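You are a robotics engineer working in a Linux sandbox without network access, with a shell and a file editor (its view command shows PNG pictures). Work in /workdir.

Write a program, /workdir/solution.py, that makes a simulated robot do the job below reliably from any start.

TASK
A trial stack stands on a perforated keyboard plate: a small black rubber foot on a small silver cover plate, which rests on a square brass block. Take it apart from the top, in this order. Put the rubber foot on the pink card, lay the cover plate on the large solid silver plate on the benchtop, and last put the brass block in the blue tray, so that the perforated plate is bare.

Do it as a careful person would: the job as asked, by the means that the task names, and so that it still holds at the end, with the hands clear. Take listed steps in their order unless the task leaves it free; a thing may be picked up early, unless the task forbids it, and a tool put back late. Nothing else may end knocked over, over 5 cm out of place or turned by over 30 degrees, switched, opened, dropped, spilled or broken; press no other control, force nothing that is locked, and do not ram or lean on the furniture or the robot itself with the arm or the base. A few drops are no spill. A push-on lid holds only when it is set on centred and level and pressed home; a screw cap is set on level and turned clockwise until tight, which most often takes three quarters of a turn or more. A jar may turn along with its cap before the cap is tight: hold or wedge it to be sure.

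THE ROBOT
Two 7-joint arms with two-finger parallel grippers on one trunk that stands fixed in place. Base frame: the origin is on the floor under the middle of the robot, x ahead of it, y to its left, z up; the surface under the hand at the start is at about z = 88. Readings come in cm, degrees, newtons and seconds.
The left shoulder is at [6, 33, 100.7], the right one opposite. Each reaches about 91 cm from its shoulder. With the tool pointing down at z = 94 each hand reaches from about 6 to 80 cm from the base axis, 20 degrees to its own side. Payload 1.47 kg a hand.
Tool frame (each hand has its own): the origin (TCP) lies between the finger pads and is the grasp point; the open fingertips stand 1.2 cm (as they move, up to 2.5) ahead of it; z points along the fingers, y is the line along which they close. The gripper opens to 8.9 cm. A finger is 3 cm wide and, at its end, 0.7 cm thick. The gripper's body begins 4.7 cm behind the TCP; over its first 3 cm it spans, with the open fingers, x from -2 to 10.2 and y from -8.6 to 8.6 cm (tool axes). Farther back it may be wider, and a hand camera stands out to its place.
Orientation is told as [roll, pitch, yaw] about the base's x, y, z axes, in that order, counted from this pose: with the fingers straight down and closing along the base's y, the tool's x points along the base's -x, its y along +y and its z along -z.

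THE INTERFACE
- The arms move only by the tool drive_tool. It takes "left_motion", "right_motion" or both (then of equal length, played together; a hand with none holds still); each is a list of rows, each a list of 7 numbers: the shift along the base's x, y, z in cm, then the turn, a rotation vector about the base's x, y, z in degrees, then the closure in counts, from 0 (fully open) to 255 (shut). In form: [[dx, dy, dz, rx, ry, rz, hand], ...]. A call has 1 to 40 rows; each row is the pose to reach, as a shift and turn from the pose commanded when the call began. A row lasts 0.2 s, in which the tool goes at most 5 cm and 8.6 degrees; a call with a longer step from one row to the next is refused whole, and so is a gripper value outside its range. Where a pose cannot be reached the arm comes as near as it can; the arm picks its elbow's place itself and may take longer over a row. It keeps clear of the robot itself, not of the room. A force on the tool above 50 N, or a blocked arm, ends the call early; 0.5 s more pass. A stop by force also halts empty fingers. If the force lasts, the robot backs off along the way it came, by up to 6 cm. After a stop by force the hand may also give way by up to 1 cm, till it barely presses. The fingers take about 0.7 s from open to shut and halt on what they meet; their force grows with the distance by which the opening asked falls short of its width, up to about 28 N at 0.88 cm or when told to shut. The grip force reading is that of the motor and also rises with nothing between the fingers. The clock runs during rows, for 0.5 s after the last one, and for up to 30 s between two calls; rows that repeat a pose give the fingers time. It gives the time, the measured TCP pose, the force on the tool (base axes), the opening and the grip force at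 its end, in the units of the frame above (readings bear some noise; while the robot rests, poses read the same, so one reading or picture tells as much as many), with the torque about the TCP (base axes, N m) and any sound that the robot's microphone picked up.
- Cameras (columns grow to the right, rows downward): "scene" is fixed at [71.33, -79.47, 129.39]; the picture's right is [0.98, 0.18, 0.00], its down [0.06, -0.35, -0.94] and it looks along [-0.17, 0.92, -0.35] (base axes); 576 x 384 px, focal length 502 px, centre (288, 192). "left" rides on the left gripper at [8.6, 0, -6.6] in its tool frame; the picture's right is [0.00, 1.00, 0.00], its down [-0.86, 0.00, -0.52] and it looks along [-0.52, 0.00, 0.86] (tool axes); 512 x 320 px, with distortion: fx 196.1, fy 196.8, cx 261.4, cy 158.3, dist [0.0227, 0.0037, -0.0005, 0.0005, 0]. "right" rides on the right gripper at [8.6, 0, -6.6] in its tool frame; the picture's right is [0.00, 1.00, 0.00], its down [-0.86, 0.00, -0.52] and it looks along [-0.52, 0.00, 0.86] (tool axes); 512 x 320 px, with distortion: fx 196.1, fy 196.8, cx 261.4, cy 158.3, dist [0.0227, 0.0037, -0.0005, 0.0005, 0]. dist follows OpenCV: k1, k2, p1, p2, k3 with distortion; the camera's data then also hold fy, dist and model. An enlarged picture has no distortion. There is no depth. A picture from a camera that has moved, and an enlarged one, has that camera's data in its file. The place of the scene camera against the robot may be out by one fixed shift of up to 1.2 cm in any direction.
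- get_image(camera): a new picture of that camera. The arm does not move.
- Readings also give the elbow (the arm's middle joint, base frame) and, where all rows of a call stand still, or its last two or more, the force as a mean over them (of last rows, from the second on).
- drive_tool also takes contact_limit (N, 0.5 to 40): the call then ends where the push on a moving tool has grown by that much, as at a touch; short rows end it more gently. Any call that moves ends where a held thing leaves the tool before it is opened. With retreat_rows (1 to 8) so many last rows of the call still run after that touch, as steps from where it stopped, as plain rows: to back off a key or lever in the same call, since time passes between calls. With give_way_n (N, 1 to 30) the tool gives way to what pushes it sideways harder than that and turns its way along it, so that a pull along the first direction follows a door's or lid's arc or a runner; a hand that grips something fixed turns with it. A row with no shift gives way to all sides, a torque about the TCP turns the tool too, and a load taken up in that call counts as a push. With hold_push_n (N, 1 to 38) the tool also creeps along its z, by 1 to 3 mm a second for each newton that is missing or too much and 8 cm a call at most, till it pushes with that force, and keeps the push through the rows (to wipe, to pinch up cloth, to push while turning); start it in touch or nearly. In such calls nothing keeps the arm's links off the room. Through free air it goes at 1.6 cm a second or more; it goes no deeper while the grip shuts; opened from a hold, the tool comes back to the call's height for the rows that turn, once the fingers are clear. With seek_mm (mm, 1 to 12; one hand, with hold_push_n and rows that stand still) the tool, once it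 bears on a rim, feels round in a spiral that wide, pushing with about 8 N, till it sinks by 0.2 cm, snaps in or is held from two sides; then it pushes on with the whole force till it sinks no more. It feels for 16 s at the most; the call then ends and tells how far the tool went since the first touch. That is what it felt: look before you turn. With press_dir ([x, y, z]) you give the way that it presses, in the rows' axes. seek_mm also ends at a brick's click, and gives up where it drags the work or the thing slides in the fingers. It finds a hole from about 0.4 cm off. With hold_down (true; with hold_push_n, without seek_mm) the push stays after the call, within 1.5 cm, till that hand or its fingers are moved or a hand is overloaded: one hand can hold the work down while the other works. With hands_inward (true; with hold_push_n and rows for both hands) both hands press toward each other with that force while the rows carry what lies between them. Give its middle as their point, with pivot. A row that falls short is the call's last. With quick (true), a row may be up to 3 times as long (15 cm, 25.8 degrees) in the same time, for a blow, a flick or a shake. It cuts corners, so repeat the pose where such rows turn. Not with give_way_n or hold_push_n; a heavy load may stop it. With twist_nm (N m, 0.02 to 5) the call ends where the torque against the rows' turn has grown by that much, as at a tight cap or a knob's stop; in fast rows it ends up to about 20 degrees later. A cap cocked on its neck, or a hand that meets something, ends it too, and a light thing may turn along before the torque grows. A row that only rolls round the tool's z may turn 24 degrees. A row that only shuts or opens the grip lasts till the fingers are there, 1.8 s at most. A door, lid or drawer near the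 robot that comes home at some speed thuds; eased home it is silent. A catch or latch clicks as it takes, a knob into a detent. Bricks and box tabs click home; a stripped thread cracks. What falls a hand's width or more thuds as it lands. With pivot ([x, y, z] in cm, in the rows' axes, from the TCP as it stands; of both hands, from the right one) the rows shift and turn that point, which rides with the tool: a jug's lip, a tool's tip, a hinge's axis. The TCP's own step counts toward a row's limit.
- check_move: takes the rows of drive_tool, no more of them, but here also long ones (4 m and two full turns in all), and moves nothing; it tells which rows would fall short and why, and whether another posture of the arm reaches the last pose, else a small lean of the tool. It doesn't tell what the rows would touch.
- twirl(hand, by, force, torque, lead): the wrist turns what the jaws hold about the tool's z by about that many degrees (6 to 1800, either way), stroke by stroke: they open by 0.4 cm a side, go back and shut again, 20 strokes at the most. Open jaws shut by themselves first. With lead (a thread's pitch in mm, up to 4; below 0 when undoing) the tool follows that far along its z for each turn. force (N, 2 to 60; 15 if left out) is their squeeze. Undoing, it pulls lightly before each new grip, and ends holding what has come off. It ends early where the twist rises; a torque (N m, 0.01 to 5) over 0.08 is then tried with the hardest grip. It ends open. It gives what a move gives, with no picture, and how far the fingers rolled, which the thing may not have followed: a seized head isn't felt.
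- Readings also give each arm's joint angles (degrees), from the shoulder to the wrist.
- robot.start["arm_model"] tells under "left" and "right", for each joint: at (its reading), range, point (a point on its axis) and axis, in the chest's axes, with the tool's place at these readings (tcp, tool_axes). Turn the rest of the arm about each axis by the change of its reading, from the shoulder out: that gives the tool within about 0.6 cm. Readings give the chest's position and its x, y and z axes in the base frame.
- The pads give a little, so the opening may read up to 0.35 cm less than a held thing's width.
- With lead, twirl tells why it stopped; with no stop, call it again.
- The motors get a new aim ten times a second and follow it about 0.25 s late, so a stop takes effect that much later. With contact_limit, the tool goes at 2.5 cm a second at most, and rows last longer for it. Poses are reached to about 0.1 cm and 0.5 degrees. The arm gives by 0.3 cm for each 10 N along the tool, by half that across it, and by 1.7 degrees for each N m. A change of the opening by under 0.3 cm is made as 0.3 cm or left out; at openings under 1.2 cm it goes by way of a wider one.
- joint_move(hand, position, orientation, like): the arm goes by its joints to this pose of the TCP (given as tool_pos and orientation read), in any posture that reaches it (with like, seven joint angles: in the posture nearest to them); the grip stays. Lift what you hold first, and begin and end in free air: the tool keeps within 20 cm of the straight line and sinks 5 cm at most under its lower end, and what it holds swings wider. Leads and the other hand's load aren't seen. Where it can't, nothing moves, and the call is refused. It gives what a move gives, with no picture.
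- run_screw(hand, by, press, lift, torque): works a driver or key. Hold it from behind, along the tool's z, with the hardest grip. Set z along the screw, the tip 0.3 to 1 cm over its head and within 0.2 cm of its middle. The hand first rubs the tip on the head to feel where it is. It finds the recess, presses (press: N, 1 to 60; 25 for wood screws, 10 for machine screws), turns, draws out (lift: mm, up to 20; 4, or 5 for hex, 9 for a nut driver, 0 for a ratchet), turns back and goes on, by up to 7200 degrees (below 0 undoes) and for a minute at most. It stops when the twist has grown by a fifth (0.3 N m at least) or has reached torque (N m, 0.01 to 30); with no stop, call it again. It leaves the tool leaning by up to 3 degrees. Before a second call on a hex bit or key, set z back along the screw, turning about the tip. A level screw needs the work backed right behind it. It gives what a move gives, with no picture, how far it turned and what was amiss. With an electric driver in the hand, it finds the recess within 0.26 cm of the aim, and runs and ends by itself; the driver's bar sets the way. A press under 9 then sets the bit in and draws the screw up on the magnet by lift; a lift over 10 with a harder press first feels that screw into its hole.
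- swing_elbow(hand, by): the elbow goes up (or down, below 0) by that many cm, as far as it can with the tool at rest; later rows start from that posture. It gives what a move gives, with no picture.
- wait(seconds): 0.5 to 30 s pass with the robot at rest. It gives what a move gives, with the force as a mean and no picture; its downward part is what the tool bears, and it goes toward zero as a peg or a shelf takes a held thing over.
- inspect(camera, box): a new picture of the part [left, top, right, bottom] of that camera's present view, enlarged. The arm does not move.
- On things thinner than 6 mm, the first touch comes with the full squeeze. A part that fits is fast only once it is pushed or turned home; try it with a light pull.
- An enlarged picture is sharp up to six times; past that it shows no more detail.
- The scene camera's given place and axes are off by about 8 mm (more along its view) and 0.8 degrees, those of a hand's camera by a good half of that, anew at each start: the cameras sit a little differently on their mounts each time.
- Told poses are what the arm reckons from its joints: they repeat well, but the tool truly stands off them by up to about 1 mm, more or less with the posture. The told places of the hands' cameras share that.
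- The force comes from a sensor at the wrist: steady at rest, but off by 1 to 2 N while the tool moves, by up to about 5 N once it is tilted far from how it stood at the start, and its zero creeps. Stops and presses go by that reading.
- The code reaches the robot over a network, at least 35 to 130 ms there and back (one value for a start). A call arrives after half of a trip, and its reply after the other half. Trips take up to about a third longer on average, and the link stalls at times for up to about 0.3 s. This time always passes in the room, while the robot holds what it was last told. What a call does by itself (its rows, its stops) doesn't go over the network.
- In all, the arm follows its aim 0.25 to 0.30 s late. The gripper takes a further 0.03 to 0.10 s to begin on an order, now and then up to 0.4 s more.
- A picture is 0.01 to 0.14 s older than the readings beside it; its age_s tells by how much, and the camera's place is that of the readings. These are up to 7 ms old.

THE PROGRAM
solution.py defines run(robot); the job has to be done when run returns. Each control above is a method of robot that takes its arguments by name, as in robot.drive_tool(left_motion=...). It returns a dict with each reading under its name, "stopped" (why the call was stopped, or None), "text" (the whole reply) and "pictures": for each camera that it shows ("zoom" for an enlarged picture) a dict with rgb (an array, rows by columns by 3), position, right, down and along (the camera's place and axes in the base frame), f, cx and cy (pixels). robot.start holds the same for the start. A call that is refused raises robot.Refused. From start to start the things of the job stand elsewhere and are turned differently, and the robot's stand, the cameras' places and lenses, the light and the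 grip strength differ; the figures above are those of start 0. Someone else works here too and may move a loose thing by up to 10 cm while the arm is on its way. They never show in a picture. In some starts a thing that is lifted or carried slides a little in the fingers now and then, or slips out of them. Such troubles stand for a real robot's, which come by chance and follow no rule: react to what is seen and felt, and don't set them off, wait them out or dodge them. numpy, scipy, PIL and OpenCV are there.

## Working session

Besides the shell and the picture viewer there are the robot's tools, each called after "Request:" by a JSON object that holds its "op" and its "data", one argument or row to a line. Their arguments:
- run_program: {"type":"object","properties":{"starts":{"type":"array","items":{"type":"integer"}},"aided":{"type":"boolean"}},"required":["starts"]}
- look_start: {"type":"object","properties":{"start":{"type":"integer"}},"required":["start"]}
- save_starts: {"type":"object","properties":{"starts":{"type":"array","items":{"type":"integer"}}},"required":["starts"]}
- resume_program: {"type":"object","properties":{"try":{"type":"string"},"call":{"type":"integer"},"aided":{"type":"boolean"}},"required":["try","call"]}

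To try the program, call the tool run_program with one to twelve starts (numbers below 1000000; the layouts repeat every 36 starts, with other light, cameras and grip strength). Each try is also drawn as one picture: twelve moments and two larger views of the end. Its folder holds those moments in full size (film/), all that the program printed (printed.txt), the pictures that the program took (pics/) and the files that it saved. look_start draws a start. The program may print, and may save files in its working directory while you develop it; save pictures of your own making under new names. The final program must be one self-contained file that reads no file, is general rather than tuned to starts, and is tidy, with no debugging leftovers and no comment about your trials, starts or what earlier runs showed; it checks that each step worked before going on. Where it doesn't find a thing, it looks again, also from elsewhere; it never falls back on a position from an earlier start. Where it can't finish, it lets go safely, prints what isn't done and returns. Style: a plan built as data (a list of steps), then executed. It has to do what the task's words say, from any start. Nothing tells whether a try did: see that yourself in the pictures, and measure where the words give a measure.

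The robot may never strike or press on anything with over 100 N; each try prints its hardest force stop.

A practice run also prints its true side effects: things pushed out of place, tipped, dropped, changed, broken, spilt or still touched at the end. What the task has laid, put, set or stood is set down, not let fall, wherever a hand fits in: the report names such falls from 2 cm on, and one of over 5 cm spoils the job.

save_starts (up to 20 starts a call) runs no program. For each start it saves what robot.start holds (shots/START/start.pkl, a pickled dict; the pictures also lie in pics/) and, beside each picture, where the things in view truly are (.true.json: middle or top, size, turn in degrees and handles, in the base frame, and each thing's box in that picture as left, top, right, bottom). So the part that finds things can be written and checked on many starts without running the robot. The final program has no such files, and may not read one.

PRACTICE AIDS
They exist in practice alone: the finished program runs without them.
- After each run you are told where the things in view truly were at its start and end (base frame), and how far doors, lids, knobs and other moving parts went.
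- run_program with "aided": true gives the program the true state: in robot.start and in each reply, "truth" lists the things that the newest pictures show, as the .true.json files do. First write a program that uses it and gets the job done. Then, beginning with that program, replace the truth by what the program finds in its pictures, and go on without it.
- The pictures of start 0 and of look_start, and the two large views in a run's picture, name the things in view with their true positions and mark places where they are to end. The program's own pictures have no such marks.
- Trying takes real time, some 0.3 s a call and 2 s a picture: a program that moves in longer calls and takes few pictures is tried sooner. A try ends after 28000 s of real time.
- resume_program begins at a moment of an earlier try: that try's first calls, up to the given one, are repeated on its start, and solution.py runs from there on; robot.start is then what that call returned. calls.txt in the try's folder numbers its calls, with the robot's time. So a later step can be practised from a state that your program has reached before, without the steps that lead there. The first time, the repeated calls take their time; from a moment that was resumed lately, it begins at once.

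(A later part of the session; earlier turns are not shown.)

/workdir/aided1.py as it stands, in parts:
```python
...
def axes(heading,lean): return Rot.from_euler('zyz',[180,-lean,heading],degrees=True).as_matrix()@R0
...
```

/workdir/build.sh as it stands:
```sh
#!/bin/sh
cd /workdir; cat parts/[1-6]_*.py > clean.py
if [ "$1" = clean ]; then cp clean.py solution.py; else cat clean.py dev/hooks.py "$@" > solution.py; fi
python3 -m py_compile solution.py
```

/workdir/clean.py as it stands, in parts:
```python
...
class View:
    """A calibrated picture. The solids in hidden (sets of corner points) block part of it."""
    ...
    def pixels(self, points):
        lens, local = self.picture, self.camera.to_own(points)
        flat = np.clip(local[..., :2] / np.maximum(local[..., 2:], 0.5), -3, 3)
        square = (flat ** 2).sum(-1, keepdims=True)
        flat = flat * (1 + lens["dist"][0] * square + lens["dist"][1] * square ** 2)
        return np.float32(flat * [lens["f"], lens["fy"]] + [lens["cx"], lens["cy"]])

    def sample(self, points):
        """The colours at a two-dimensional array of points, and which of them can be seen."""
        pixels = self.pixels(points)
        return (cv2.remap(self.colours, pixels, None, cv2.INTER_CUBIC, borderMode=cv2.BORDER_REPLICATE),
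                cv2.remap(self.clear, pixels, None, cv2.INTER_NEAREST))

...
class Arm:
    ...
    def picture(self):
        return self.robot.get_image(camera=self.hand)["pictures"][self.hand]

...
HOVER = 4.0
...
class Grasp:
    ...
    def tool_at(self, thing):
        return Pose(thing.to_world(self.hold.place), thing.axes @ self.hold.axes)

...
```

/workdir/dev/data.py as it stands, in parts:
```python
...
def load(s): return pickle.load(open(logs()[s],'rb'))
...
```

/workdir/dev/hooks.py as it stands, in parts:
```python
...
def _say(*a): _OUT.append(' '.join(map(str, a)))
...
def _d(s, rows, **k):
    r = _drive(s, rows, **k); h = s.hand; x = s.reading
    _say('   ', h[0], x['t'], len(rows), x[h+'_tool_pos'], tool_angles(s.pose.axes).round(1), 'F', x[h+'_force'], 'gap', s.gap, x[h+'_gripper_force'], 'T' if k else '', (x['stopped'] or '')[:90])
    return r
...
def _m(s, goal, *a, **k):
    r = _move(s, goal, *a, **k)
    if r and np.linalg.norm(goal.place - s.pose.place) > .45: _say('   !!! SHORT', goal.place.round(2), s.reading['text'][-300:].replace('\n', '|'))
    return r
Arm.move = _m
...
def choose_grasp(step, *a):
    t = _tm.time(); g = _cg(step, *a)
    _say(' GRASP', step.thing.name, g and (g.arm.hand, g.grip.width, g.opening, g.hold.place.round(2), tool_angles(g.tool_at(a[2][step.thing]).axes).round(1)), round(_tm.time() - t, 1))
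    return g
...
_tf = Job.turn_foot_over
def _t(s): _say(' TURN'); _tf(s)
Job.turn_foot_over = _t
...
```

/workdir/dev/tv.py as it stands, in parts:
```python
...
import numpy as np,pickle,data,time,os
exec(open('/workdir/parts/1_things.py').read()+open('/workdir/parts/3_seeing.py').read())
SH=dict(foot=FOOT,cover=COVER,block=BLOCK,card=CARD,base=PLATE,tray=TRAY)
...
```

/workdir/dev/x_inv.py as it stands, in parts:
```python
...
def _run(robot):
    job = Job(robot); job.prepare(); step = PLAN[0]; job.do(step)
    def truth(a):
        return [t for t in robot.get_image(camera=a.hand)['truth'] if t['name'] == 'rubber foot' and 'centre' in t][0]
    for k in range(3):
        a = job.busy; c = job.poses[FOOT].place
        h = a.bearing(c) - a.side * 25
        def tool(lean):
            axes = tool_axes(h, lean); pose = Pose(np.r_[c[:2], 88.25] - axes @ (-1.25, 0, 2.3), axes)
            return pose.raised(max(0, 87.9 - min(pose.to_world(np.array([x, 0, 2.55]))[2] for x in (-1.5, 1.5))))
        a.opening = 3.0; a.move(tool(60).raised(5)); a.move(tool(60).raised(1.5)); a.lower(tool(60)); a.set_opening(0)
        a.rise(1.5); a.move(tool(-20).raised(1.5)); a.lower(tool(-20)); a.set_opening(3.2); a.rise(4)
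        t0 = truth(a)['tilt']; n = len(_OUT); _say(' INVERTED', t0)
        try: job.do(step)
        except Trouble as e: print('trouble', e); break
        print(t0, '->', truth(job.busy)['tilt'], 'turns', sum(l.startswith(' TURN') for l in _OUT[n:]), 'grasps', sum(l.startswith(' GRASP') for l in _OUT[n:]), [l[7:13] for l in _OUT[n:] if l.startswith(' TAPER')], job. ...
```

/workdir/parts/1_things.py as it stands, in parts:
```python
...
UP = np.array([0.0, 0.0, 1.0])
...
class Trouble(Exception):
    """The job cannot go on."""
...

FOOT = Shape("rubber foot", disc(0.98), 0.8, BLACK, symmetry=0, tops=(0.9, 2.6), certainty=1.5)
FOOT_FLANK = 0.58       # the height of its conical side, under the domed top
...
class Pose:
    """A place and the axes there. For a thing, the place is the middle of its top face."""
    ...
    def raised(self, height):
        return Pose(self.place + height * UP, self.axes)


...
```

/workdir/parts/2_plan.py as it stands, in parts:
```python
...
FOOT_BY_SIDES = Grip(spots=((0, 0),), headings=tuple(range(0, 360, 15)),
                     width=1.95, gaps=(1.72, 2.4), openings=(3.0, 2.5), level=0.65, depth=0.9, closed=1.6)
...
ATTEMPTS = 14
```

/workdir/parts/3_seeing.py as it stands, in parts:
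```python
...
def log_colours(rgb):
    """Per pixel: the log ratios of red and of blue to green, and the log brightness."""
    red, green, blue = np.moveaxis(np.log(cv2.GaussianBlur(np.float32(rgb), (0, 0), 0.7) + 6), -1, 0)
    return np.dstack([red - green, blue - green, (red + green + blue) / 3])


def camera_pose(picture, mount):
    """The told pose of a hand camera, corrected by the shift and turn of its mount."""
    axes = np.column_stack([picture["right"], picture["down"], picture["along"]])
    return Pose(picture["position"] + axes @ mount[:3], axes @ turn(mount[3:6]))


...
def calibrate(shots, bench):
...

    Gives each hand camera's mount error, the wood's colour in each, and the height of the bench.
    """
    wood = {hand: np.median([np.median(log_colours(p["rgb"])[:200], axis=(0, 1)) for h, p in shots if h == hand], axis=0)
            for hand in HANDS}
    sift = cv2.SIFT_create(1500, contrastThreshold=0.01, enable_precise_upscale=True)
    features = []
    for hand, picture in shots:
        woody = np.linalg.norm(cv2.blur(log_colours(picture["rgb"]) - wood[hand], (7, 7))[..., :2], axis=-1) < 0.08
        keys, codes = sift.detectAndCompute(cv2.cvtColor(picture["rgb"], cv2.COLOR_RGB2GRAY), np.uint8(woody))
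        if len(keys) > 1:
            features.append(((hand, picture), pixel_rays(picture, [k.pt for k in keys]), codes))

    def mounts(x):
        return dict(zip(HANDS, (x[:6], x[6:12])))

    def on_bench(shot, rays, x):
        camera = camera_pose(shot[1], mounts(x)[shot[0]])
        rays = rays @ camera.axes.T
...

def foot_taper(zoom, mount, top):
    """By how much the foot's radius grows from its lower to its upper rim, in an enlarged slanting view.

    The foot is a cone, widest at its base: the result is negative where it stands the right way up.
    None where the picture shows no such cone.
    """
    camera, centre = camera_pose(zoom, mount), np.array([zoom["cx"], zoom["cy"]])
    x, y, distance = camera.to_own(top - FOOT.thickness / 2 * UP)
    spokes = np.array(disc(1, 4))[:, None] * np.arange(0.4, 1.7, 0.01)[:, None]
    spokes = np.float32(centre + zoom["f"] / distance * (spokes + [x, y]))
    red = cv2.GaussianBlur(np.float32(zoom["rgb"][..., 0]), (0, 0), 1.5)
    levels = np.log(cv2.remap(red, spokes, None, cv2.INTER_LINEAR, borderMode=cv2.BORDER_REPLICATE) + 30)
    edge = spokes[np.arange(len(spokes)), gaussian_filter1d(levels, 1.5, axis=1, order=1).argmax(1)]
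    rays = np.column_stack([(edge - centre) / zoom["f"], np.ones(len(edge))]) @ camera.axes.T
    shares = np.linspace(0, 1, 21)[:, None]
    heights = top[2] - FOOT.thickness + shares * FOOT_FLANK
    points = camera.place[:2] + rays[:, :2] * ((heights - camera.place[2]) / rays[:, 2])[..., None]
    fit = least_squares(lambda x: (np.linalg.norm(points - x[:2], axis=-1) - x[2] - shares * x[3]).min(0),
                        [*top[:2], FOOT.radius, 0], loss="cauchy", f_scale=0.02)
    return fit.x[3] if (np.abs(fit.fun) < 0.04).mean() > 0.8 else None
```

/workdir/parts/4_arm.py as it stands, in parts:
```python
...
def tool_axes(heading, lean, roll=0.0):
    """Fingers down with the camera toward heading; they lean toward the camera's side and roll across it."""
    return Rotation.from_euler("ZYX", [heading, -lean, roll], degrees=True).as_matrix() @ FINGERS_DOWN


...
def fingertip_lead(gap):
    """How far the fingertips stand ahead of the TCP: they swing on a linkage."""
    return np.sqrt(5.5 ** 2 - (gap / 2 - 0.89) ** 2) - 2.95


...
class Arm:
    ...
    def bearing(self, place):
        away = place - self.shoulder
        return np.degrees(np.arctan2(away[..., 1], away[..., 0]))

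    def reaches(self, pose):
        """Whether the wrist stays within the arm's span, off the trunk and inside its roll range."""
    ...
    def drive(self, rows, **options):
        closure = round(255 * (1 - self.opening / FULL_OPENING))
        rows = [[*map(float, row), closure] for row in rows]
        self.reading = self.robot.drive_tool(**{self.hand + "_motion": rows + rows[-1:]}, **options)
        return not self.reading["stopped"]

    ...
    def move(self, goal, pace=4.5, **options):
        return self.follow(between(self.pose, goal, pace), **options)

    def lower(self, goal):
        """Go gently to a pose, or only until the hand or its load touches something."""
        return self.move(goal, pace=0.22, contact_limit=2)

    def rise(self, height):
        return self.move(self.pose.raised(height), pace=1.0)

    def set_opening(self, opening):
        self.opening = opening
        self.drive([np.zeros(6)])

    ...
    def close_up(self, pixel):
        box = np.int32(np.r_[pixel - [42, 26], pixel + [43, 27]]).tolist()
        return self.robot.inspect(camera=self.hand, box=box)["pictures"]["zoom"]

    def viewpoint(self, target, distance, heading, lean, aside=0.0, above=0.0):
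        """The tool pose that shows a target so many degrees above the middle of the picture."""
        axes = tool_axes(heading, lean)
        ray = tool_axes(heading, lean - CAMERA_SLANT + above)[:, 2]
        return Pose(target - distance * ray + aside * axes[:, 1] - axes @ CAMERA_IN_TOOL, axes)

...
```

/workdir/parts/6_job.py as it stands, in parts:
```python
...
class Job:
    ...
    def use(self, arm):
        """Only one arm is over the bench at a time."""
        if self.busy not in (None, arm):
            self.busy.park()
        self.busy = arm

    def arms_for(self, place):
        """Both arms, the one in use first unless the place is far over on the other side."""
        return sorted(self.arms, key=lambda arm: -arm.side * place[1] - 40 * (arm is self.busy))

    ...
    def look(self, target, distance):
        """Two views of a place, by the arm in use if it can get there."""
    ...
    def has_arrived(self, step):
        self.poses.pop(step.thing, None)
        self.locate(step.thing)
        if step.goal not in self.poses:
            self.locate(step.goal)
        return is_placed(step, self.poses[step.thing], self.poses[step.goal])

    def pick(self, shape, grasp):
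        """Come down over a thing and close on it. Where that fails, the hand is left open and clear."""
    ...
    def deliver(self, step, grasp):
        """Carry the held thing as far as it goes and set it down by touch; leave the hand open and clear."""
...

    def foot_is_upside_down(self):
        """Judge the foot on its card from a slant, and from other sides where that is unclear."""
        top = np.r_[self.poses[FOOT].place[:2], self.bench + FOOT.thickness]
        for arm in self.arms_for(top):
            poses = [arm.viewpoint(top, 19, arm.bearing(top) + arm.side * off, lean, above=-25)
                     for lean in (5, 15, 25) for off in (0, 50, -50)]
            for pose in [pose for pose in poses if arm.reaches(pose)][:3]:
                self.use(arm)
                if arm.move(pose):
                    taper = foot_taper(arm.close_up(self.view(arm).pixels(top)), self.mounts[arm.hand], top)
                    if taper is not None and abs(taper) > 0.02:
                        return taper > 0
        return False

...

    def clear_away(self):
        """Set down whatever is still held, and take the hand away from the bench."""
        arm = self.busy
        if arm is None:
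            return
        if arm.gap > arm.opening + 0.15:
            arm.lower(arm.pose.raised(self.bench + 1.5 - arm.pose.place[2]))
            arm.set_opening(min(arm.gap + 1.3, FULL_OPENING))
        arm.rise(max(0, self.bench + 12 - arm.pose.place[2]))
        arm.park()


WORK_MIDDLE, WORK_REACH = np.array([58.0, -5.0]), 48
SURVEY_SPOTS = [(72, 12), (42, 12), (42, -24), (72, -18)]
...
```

```bash
cd /workdir && cat > dev/bare.py <<'EOF'
import glob,pickle,sys,numpy as np
sys.path.insert(0,'.')
from clean import *
ims=[]
for f in sorted(glob.glob('runs/017_*/log.pkl'))+sorted(glob.glob('runs/019_*/log.pkl')):
    E=[e for e in pickle.load(open(f,'rb')) if e['shape']=='rubber foot' and len(e['views'])==2 and e['pose'] is not None and e['pose'][0][2]<89.2]
    e=E[-1] if '017' in f else E[0]
    V=[View(p,*a) for p,a in e['views']]
    centre=np.r_[e['pose'][0][:2],e['bench']]
    line=np.arange(-20,20.1,.25); grid=centre+np.dstack(np.meshgrid(line,line,[0]))
    S=[v.sample(grid) for v in V]
    wood=np.any([(s>0)&(np.linalg.norm(cv2.blur(c,(5,5))[...,:2],axis=-1)<.08) for c,s in S],axis=0)
    ok=cv2.distanceTransform(np.uint8(wood),cv2.DIST_L2,5)>3.5/.25
    rgb=cv2.remap(V[0].picture['rgb'],V[0].pixels(grid),None,cv2.INTER_LINEAR)
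    m=np.dstack([wood*120+0*ok,wood*120+ok*135,wood*120]).astype(np.uint8)
    ims.append(np.vstack([rgb[::-1],m[::-1]]))
ims+= [0*ims[0]]*(16-len(ims))
cv2.imwrite('v/a.png',np.vstack([np.hstack(ims[:8]),np.hstack(ims[8:16])])[...,::-1])
EOF
python3 dev/bare.py
```

```text
(no output)
```

View /workdir/v/a.png

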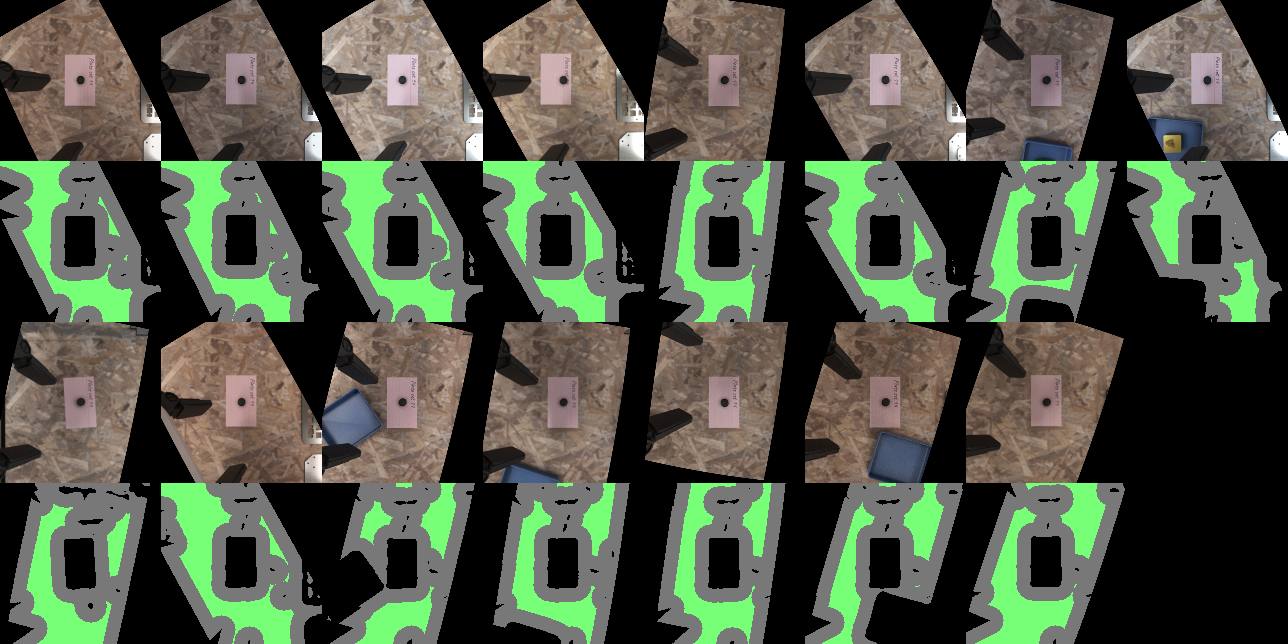

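```bash
cd /workdir && cp -r parts parts_bak2 && python3 - <<'EOF'
import re
def sub(f,a,b):
    s=open(f).read(); assert s.count(a)==1,(f,a,s.count(a)); open(f,'w').write(s.replace(a,b))
sub('parts/1_things.py','tops=(0.9, 2.6), certainty=1.5)','tops=(0.9, 2.6), certainty=1.3)')
sub('parts/3_seeing.py','''def camera_pose(''','''def is_wood(colours):
    """Where colours, counted from the bench's own, are those of the bare bench."""
    return np.linalg.norm(cv2.blur(colours, (7, 7))[..., :2], axis=-1) < 0.08


def camera_pose(''')
sub('parts/3_seeing.py','''        woody = np.linalg.norm(cv2.blur(log_colours(picture["rgb"]) - wood[hand], (7, 7))[..., :2], axis=-1) < 0.08
        keys, codes = sift.detectAndCompute(cv2.cvtColor(picture["rgb"], cv2.COLOR_RGB2GRAY), np.uint8(woody))
''','''        woody = np.uint8(is_wood(log_colours(picture["rgb"]) - wood[hand]))
        keys, codes = sift.detectAndCompute(cv2.cvtColor(picture["rgb"], cv2.COLOR_RGB2GRAY), woody)
''')
sub('parts/3_seeing.py','''def foot_taper(''','''def bare_spots(views, centre, room, pitch=0.2):
    """The points of the bench around a centre that have nothing but wood within room, nearest first."""
    line = np.arange(-18, 18, pitch)
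    grid = centre + np.dstack(np.meshgrid(line, line, [0]))
    bare = np.zeros(grid.shape[:2], np.uint8)
    for view in views:
        colours, seen = view.sample(grid)
        bare[is_wood(colours) & (seen > 0)] = 1
    spots = grid[cv2.distanceTransform(cv2.medianBlur(bare, 5), cv2.DIST_L2, 5) * pitch > room]
    return spots[np.linalg.norm(spots - centre, axis=1).argsort()]


def foot_taper(''')
s=open('parts/6_job.py').read()
a=s.index('    def foot_is_upside_down'); b=s.index('    def clear_away')
new='''    def bring(self, step):
        """Move the thing until a fresh look shows it at its goal."""
        failed = []
        for attempt in range(ATTEMPTS + 1):
            if self.has_arrived(step):
                return
            if attempt == ATTEMPTS:
                raise Trouble(f"the {step.thing.name} did not come to rest properly on the {step.goal.name}")
            grasp = choose_grasp(step, self.arms, self.busy, self.poses, self.bench, failed)
            if grasp is None:
                raise Trouble(f"no arm can take the {step.thing.name} to the {step.goal.name}")
            closing = grasp.tool_at(self.poses[step.thing]).axes[:, 1]
            if self.pick(step.thing, grasp):
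                self.deliver(step, grasp)
                failed = []
            else:
                failed.append(closing)

    def foot_is_overturned(self):
        """Judge the foot on its card from a slant, and from other sides where that is unclear."""
        top = np.r_[self.poses[FOOT].place[:2], self.bench + FOOT.thickness]
        for arm in self.arms_for(top):
            poses = [arm.viewpoint(top, 19, arm.bearing(top) + arm.side * off, lean, above=-25)
                     for lean in (5, 15, 25) for off in (0, 50, -50)]
            for pose in [pose for pose in poses if arm.reaches(pose)][:3]:
                self.use(arm)
                if arm.move(pose):
                    taper = foot_taper(arm.close_up(self.view(arm).pixels(top)), self.mounts[arm.hand], top)
                    if taper is not None and abs(taper) > 0.02:
                        return taper > 0
        return self.poses[FOOT].place[2] > top[2] + 0.2      # no cone, and tall: it stands on its rim

    def plan_roll(self, across):
        """The arm, its slanting pose at the foot, and its upright pose on bare bench; or None."""
        foot = np.r_[self.poses[FOOT].place[:2], self.bench]
        spots = bare_spots(self.look(foot, 27), foot, room=3.5)
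        pivot = np.array([-0.9, 0, fingertip_lead(FOOT_BY_SIDES.width) - 0.35])
        for arm, off in itertools.product(self.arms_for(foot), (across, 70, -70)):
            heading = arm.bearing(foot) - arm.side * off
            slant, erect = tool_axes(heading, 58), tool_axes(heading, 0)
            pinch = Pose(foot - slant @ pivot, slant).raised(FOOT.thickness - 0.1)
            rolls = Pose(spots - erect @ (pivot + [ROLL, 0, 0]), erect).raised(FOOT.thickness - 0.1)
            usable = arm.reaches(rolls.raised(2 * HOVER))
            if arm.reaches(pinch) and usable.any():
                return arm, pinch, Pose(rolls.place[usable.argmax()], erect)
        return None

    def turn_foot_over(self, across):
        """Pinch the foot lightly from a slant, stand it on its rim, and roll it on until it drops upright.

        The rolling is done on the bare bench, since the card would slide along.
        """
        plan = self.plan_roll(across)
        if plan is None:
            return
        arm, pinch, roll = plan
        self.use(arm)
        arm.opening = FOOT_BY_SIDES.openings[0]
        if arm.move(pinch.raised(HOVER + 1), pace=3) and arm.move(pinch.raised(1.5)):
            arm.lower(pinch)
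            arm.set_opening(FOOT_BY_SIDES.closed)
            if arm.gap > FOOT_BY_SIDES.gaps[0] and arm.rise(1.2) and arm.move(roll.raised(1.2), pace=1.2):
                arm.lower(roll)
                arm.drive([np.r_[way * roll.axes[:, 0], 0, 0, 0] for way in np.linspace(0, ROLL, 20)], hold_push_n=5)
            self.last_seen[FOOT] = arm.pose.place - 2 * UP
            arm.set_opening(FOOT_BY_SIDES.openings[0])
        arm.rise(HOVER)

    def do(self, step):
        """Carry out a step. False where the thing is in its place but could not be set the right way up."""
        self.bring(step)
        for across in ROLL_HEADINGS:
            if not (step.thing is FOOT and self.foot_is_overturned()):
                return True
            self.turn_foot_over(across)
            self.bring(step)
        return not self.foot_is_overturned()

'''
s=s[:a]+new+s[b:]
s=s.replace("WORK_MIDDLE, WORK_REACH = np","ROLL, ROLL_HEADINGS = 1.7, (70, 70, -20, 70, 25)\nWORK_MIDDLE, WORK_REACH = np")
open('parts/6_job.py','w').write(s)
sub('dev/hooks.py',"def _t(s): _say(' TURN'); _tf(s)","def _t(s, *a): _say(' TURN', *a); _tf(s, *a)")
sub('dev/hooks.py',"s.reading['text'][-300:].replace('\\n', '|'))","s.reading[s.hand + '_joint angles'], [x for x in s.reading['text'].split('\\n') if 'reach' in x])")
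sub('dev/hooks.py',"'T' if k else '',","'T' if k else '', 'j56', x[h+'_joint angles'][4:6],")
sub('dev/x_inv.py',"h = a.bearing(c) - a.side * 25","a = job.arms[0]; job.use(a); h = a.bearing(c) - a.side * 70")
EOF
./build.sh dev/x_inv.py
```

```text
(no output)
```

Request:
{"op": "run_program", "data": {
  "starts": [2,5,13,4,20,9],
  "aided": true
}}

```text
start 2: the program ran to its end; ended at 353 s after 215 calls; force stops 0; side effects: none; picture: runs/021_start2/film.png
truly, at the start (base frame, cm): rubber foot middle [76.5, 14.4, 90.4], turned -90.0 degrees; index card middle [58.5, 18.0, 88.0], turned -90.0 degrees; arrow key cover plate middle [76.5, 14.3, 89.9], turned -90.0 degrees; short base plate middle [85.7, -3.6, 88.1], turned -91.0 degrees; brass case foot middle [76.5, 14.2, 89.0], turned -90.0 degrees; finished parts tray top [49.8, -3.5, 88.3], turned -18.0 degrees; finished parts tray middle [49.8, -3.5, 89.0], turned -18.0 degrees; red test key middle [70.0, -28.6, 91.5], slid to -0.0 (shut 0.0, open 0.4)
truly, at the end (base frame, cm): rubber foot middle [57.2, 27.4, 88.4], turned -113.0 degrees; index card middle [57.1, 27.3, 88.0], turned -90.0 degrees; arrow key cover plate middle [76.6, 14.3, 89.8], turned -91.0 degrees; short base plate middle [85.7, -3.6, 88.1], turned -91.0 degrees; brass case foot middle [76.5, 14.2, 89.0], turned -90.0 degrees; finished parts tray top [49.8, -3.5, 88.3], turned -18.0 degrees; divider strip middle [80.0, 29.3, 88.1], turned -91.0 degrees; number-pad switch plate middle [85.0, 14.4, 88.1], turned -89.0 degrees; five-light frame plate middle [81.4, 49.0, 88.2], turned -91.0 degrees; finished parts tray middle [49.8, -3.5, 89.0], turned -18.0 degrees
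truly, parts that move: red test key slides from 0 (shut) to 4 (open) mm: -0 at the start, -0 to -0 on the way, -0 at the end; blue test key slides from 0 (shut) to 4 (open) mm: -0 at the start, -0 to -0 on the way, -0 at the end; green test key slides from 0 (shut) to 4 (open) mm: -0 at the start, -0 to -0 on the way, -0 at the end; yellow test key slides from 0 (shut) to 4 (open) mm: -0 at the start, -0 to -0 on the way, -0 at the end; key tester switch turns from 9 (shut) to -9 (open) degrees: 9 at the start, 9 to 9 on the way, 9 at the end
180 -> 0 turns 1 grasps 1 ['0.0417', '-0.052'] [57.1 27.4 88.2]
180 -> 0 turns 1 grasps 1 ['0.0404', '-0.050'] [57.2 27.3 88.2]
180 -> 0 turns 1 grasps 1 ['0.0408', '-0.052'] [57.1 27.3 88.2]
grasps 4 short 0 lost 0 slid 0 turns 3 none 0

start 5: the program ran to its end; ended at 363 s after 225 calls; force stops 0; side effects: none; picture: runs/021_start5/film.png
truly, at the start (base frame, cm): rubber foot middle [71.5, -0.6, 90.4], turned -90.0 degrees; index card middle [53.5, 3.0, 88.0], turned -90.0 degrees; arrow key cover plate middle [71.5, -0.7, 89.9], turned -90.0 degrees; short base plate middle [80.7, -18.6, 88.1], turned -91.0 degrees; brass case foot middle [71.5, -0.8, 89.0], turned -90.0 degrees; finished parts tray top [51.0, -36.6, 88.3], turned -14.0 degrees; finished parts tray middle [51.0, -36.6, 89.0], turned -14.0 degrees
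truly, at the end (base frame, cm): rubber foot middle [53.6, 2.7, 88.4], turned -92.0 degrees; index card middle [53.5, 2.9, 88.0], turned -90.0 degrees; arrow key cover plate middle [71.7, -0.6, 89.8], turned -91.0 degrees; short base plate middle [80.7, -18.6, 88.1], turned -91.0 degrees; brass case foot middle [71.5, -0.8, 89.0], turned -90.0 degrees; finished parts tray top [51.0, -36.6, 88.3], turned -14.0 degrees; number-pad switch plate middle [80.0, -0.6, 88.1], turned -89.0 degrees; divider strip middle [75.0, 14.3, 88.1], turned -91.0 degrees; finished parts tray middle [51.0, -36.6, 89.0], turned -14.0 degrees; blue test key middle [65.0, -50.8, 91.5], slid to -0.0 (shut 0.0, open 0.4); green test key middle [65.0, -48.4, 91.5], slid to -0.0 (shut 0.0, open 0.4); yellow test key middle [65.0, -46.0, 91.5], slid to -0.0 (shut 0.0, open 0.4); red test key middle [65.0, -43.6, 91.5], slid to -0.0 (shut 0.0, open 0.4); red-stem key switch middle [64.7, -61.5, 89.2], turned -66.0 degrees; key tester middle [68.0, -48.0, 89.4], turned -90.0 degrees; brown-stem key switch middle [64.7, -64.8, 89.2], turned -96.0 degrees
truly, parts that move: yellow test key slides from 0 (shut) to 4 (open) mm: -0 at the start, -0 to -0 on the way, -0 at the end; green test key slides from 0 (shut) to 4 (open) mm: -0 at the start, -0 to -0 on the way, -0 at the end; red test key slides from 0 (shut) to 4 (open) mm: -0 at the start, -0 to -0 on the way, -0 at the end; blue test key slides from 0 (shut) to 4 (open) mm: -0 at the start, -0 to -0 on the way, -0 at the end; key tester switch turns from 9 (shut) to -9 (open) degrees: 9 at the start, 9 to 9 on the way, 9 at the end
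180 -> 0 turns 1 grasps 1 ['0.0399', '-0.051'] [53.6  2.9 88. ]
180 -> 0 turns 1 grasps 1 ['0.0431', '-0.050'] [53.6  2.9 88. ]
180 -> 0 turns 1 grasps 1 ['0.0406', '-0.049'] [53.5  2.9 88. ]
grasps 5 short 0 lost 1 slid 0 turns 3 none 0

start 13: the program ran to its end; ended at 334 s after 192 calls; force stops 0; side effects: none; picture: runs/021_start13/film.png
truly, at the start (base frame, cm): rubber foot middle [61.5, 14.4, 90.4], turned -90.0 degrees; index card middle [43.5, 18.0, 88.0], turned -90.0 degrees; arrow key cover plate middle [61.5, 14.3, 89.9], turned -90.0 degrees; short base plate middle [70.7, -3.6, 88.1], turned -91.0 degrees; brass case foot middle [61.5, 14.2, 89.0], turned -90.0 degrees; finished parts tray top [30.5, 13.1, 88.3], turned -146.0 degrees; finished parts tray middle [30.5, 13.1, 89.0], turned -146.0 degrees; red test key middle [55.0, -28.6, 91.5], slid to -0.0 (shut 0.0, open 0.4); yellow test key middle [55.0, -31.0, 91.5], slid to -0.0 (shut 0.0, open 0.4); green test key middle [55.0, -33.4, 91.5], slid to -0.0 (shut 0.0, open 0.4); blue test key middle [55.0, -35.8, 91.5], slid to -0.0 (shut 0.0, open 0.4); key tester middle [58.0, -33.0, 89.4], turned -90.0 degrees; number-pad switch plate middle [70.0, 14.4, 88.1], turned -89.0 degrees; divider strip middle [65.0, 29.3, 88.1], turned -91.0 degrees
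truly, at the end (base frame, cm): rubber foot middle [43.9, 17.6, 88.4], turned -82.0 degrees; index card middle [43.9, 17.7, 88.0], turned -90.0 degrees; arrow key cover plate middle [62.0, 14.3, 89.8], turned -91.0 degrees; short base plate middle [70.7, -3.6, 88.1], turned -91.0 degrees; brass case foot middle [61.5, 14.2, 89.0], turned -90.0 degrees; finished parts tray top [30.5, 13.1, 88.3], turned -146.0 degrees; number-pad switch plate middle [70.0, 14.4, 88.1], turned -89.0 degrees; finished parts tray middle [30.5, 13.1, 89.0], turned -146.0 degrees; divider strip middle [65.0, 29.3, 88.1], turned -91.0 degrees; keycap middle [53.0, -62.8, 91.1], turned -90.0 degrees; brown-stem key switch middle [54.7, -49.8, 89.2], turned -96.0 degrees; blue-stem key switch middle [54.6, -54.0, 89.2], turned -71.0 degrees; red-stem key switch middle [54.7, -46.5, 89.2], turned -66.0 degrees; keycap middle [53.0, -66.0, 91.1], turned -90.0 degrees; blue test key middle [55.0, -35.8, 91.5], slid to -0.0 (shut 0.0, open 0.4); switch tray middle [56.5, -50.0, 88.9], turned -88.0 degrees
truly, parts that move: red test key slides from 0 (shut) to 4 (open) mm: -0 at the start, -0 to -0 on the way, -0 at the end; yellow test key slides from 0 (shut) to 4 (open) mm: -0 at the start, -0 to -0 on the way, -0 at the end; green test key slides from 0 (shut) to 4 (open) mm: -0 at the start, -0 to -0 on the way, -0 at the end; blue test key slides from 0 (shut) to 4 (open) mm: -0 at the start, -0 to -0 on the way, -0 at the end; key tester switch turns from 9 (shut) to -9 (open) degrees: 9 at the start, 9 to 9 on the way, 9 at the end
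180 -> 0 turns 1 grasps 1 ['0.0441', '-0.049'] [43.7 17.6 88. ]
95 -> 95 turns 0 grasps 0 ['None', 'None', 'None', 'None', 'None', 'None'] [43.8 17.6 88. ]
180 -> 0 turns 1 grasps 1 ['0.0438', '-0.049'] [44.  17.5 88. ]
grasps 3 short 0 lost 0 slid 0 turns 2 none 0

start 4: the program ran to its end; ended at 396 s after 243 calls; force stops 0; side effects: none; picture: runs/021_start4/film.png
truly, at the start (base frame, cm): rubber foot middle [71.5, 4.4, 90.4], turned -90.0 degrees; index card middle [53.5, 8.0, 88.0], turned -90.0 degrees; arrow key cover plate middle [71.5, 4.3, 89.9], turned -90.0 degrees; short base plate middle [80.7, -13.6, 88.1], turned -91.0 degrees; brass case foot middle [71.5, 4.2, 89.0], turned -90.0 degrees; finished parts tray top [56.8, -6.0, 88.3], turned 163.0 degrees; finished parts tray middle [56.8, -6.0, 89.0], turned 163.0 degrees
truly, at the end (base frame, cm): rubber foot middle [53.8, 7.8, 88.4], turned 84.0 degrees; index card middle [53.6, 7.8, 88.0], turned -89.0 degrees; arrow key cover plate middle [71.5, 4.3, 89.8], turned -90.0 degrees; short base plate middle [80.7, -13.6, 88.1], turned -91.0 degrees; brass case foot middle [71.5, 4.2, 89.0], turned -90.0 degrees; finished parts tray top [56.8, -6.0, 88.3], turned 163.0 degrees; finished parts tray middle [56.8, -6.0, 89.0], turned 163.0 degrees; number-pad switch plate middle [80.0, 4.4, 88.1], turned -89.0 degrees; divider strip middle [75.0, 19.3, 88.1], turned -91.0 degrees; five-light frame plate middle [76.4, 39.0, 88.2], turned -91.0 degrees; blue test key middle [65.0, -45.8, 91.5], slid to -0.0 (shut 0.0, open 0.4); green test key middle [65.0, -43.4, 91.5], slid to -0.0 (shut 0.0, open 0.4); yellow test key middle [65.0, -41.0, 91.5], slid to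 -0.0 (shut 0.0, open 0.4); red test key middle [65.0, -38.6, 91.5], slid to -0.0 (shut 0.0, open 0.4); red-stem key switch middle [64.7, -56.5, 89.2], turned -66.0 degrees; brown-stem key switch middle [64.7, -59.8, 89.2], turned -96.0 degrees
truly, parts that move: blue test key slides from 0 (shut) to 4 (open) mm: -0 at the start, -0 to -0 on the way, -0 at the end; green test key slides from 0 (shut) to 4 (open) mm: -0 at the start, -0 to -0 on the way, -0 at the end; yellow test key slides from 0 (shut) to 4 (open) mm: -0 at the start, -0 to -0 on the way, -0 at the end; red test key slides from 0 (shut) to 4 (open) mm: -0 at the start, -0 to -0 on the way, -0 at the end; key tester switch turns from 9 (shut) to -9 (open) degrees: 9 at the start, 9 to 9 on the way, 9 at the end
180 -> 0 turns 3 grasps 1 ['0.0411', '0.0422', '0.0446', '-0.052'] [54.   7.9 88. ]
180 -> 0 turns 1 grasps 1 ['0.0431', '-0.050'] [53.8  7.8 88. ]
180 -> 0 turns 1 grasps 1 ['0.0408', '-0.053'] [53.7  7.8 88. ]
grasps 4 short 1 lost 0 slid 0 turns 5 none 0

start 20: the program ran to its end; ended at 359 s after 212 calls; force stops 0; side effects: none; picture: runs/021_start20/film.png
truly, at the start (base frame, cm): rubber foot middle [66.5, 19.4, 90.4], turned -90.0 degrees; index card middle [48.5, 23.0, 88.0], turned -90.0 degrees; arrow key cover plate middle [66.5, 19.3, 89.9], turned -90.0 degrees; short base plate middle [75.7, 1.4, 88.1], turned -91.0 degrees; brass case foot middle [66.5, 19.2, 89.0], turned -90.0 degrees; finished parts tray top [41.2, -9.6, 88.3], turned -132.0 degrees; finished parts tray middle [41.2, -9.6, 89.0], turned -132.0 degrees; red test key middle [60.0, -23.6, 91.5], slid to -0.0 (shut 0.0, open 0.4); yellow test key middle [60.0, -26.0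, 91.5], slid to -0.0 (shut 0.0, open 0.4); green test key middle [60.0, -28.4, 91.5], slid to -0.0 (shut 0.0, open 0.4); blue test key middle [60.0, -30.8, 91.5], slid to -0.0 (shut 0.0, open 0.4); key tester middle [63.0, -28.0, 89.4], turned -90.0 degrees; key tester switch middle [64.8, -32.4, 90.8], turned to 9.0 degrees (shut 9.0, open -9.0)
truly, at the end (base frame, cm): rubber foot middle [48.6, 23.0, 88.4], turned -95.0 degrees; index card middle [48.5, 22.8, 88.0], turned -90.0 degrees; arrow key cover plate middle [66.9, 19.3, 89.8], turned -91.0 degrees; short base plate middle [75.7, 1.4, 88.1], turned -91.0 degrees; brass case foot middle [66.5, 19.2, 89.0], turned -90.0 degrees; finished parts tray top [41.2, -9.6, 88.3], turned -132.0 degrees; number-pad switch plate middle [75.0, 19.4, 88.1], turned -89.0 degrees; divider strip middle [70.0, 34.3, 88.1], turned -91.0 degrees; keycap middle [58.0, -57.8, 91.1], turned -90.0 degrees; finished parts tray middle [41.2, -9.6, 89.0], turned -132.0 degrees; keycap middle [58.0, -61.0, 91.1], turned -90.0 degrees; blue-stem key switch middle [59.6, -49.0, 89.2], turned -71.0 degrees; keycap middle [58.0, -64.2, 91.1], turned -90.0 degrees; brown-stem key switch middle [59.7, -44.8, 89.2], turned -96.0 degrees; keycap display block middle [58.0, -61.0, 89.3], turned -90.0 degrees; red-stem key switch middle [59.7, -41.5, 89.2], turned -66.0 degrees
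truly, parts that move: red test key slides from 0 (shut) to 4 (open) mm: -0 at the start, -0 to -0 on the way, -0 at the end; yellow test key slides from 0 (shut) to 4 (open) mm: -0 at the start, -0 to -0 on the way, -0 at the end; green test key slides from 0 (shut) to 4 (open) mm: -0 at the start, -0 to -0 on the way, -0 at the end; blue test key slides from 0 (shut) to 4 (open) mm: -0 at the start, -0 to -0 on the way, -0 at the end; key tester switch turns from 9 (shut) to -9 (open) degrees: 9 at the start, 9 to 9 on the way, 9 at the end
180 -> 0 turns 1 grasps 1 ['0.0408', '-0.051'] [48.5 23.  88. ]
180 -> 0 turns 1 grasps 1 ['0.0441', '-0.050'] [48.5 22.9 88. ]
180 -> 0 turns 1 grasps 1 ['0.0423', '-0.051'] [48.6 22.8 88. ]
grasps 4 short 0 lost 0 slid 0 turns 3 none 0

start 9: the program ran to its end; ended at 344 s after 212 calls; force stops 0; side effects: none; picture: runs/021_start9/film.png
truly, at the start (base frame, cm): rubber foot middle [61.5, 4.4, 90.4], turned -90.0 degrees; index card middle [43.5, 8.0, 88.0], turned -90.0 degrees; arrow key cover plate middle [61.5, 4.3, 89.9], turned -90.0 degrees; short base plate middle [70.7, -13.6, 88.1], turned -91.0 degrees; brass case foot middle [61.5, 4.2, 89.0], turned -90.0 degrees; finished parts tray top [39.2, -23.5, 88.3], turned -35.0 degrees; finished parts tray middle [39.2, -23.5, 89.0], turned -35.0 degrees; divider strip middle [65.0, 19.3, 88.1], turned -91.0 degrees; red test key middle [55.0, -38.6, 91.5], slid to -0.0 (shut 0.0, open 0.4); number-pad switch plate middle [70.0, 4.4, 88.1], turned -89.0 degrees; yellow test key middle [55.0, -41.0, 91.5], slid to -0.0 (shut 0.0, open 0.4); green test key middle [55.0, -43.4, 91.5], slid to -0.0 (shut 0.0, open 0.4); blue test key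 middle [55.0, -45.8, 91.5], slid to -0.0 (shut 0.0, open 0.4); five-light frame plate middle [66.4, 39.0, 88.2], turned -91.0 degrees; key tester middle [58.0, -43.0, 89.4], turned -90.0 degrees
truly, at the end (base frame, cm): rubber foot middle [43.5, 7.7, 88.4], turned -100.0 degrees; index card middle [43.4, 7.8, 88.0], turned -90.0 degrees; arrow key cover plate middle [61.7, 4.2, 89.8], turned -90.0 degrees; short base plate middle [70.7, -13.6, 88.1], turned -91.0 degrees; brass case foot middle [61.5, 4.2, 89.0], turned -90.0 degrees; finished parts tray top [39.2, -23.5, 88.3], turned -35.0 degrees; number-pad switch plate middle [70.0, 4.4, 88.1], turned -89.0 degrees; divider strip middle [65.0, 19.3, 88.1], turned -91.0 degrees; finished parts tray middle [39.2, -23.5, 89.0], turned -35.0 degrees; blue test key middle [55.0, -45.8, 91.5], slid to -0.0 (shut 0.0, open 0.4); green test key middle [55.0, -43.4, 91.5], slid to -0.0 (shut 0.0, open 0.4); yellow test key middle [55.0, -41.0, 91.5], slid to -0.0 (shut 0.0, open 0.4); red test key middle [55.0, -38.6, 91.5], slid to -0.0 (shut 0.0, open 0.4); brown-stem key switch middle [54.7, -59.8, 89.2], turned -96.0 degrees; key tester switch middle [59.8, -47.4, 90.8], turned to 9.0 degrees (shut 9.0, open -9.0); key tester middle [58.0, -43.0, 89.4], turned -90.0 degrees
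truly, parts that move: red test key slides from 0 (shut) to 4 (open) mm: -0 at the start, -0 to -0 on the way, -0 at the end; yellow test key slides from 0 (shut) to 4 (open) mm: -0 at the start, -0 to -0 on the way, -0 at the end; green test key slides from 0 (shut) to 4 (open) mm: -0 at the start, -0 to -0 on the way, -0 at the end; blue test key slides from 0 (shut) to 4 (open) mm: -0 at the start, -0 to -0 on the way, -0 at the end; key tester switch turns from 9 (shut) to -9 (open) degrees: 9 at the start, 9 to 9 on the way, 9 at the end
180 -> 0 turns 1 grasps 1 ['0.0429', '-0.053'] [43.4  8.  88. ]
180 -> 0 turns 1 grasps 1 ['0.0448', '-0.052'] [43.2  7.9 88. ]
180 -> 0 turns 1 grasps 1 ['0.0429', '-0.053'] [43.4  7.8 88. ]
grasps 4 short 0 lost 0 slid 0 turns 3 none 0
```

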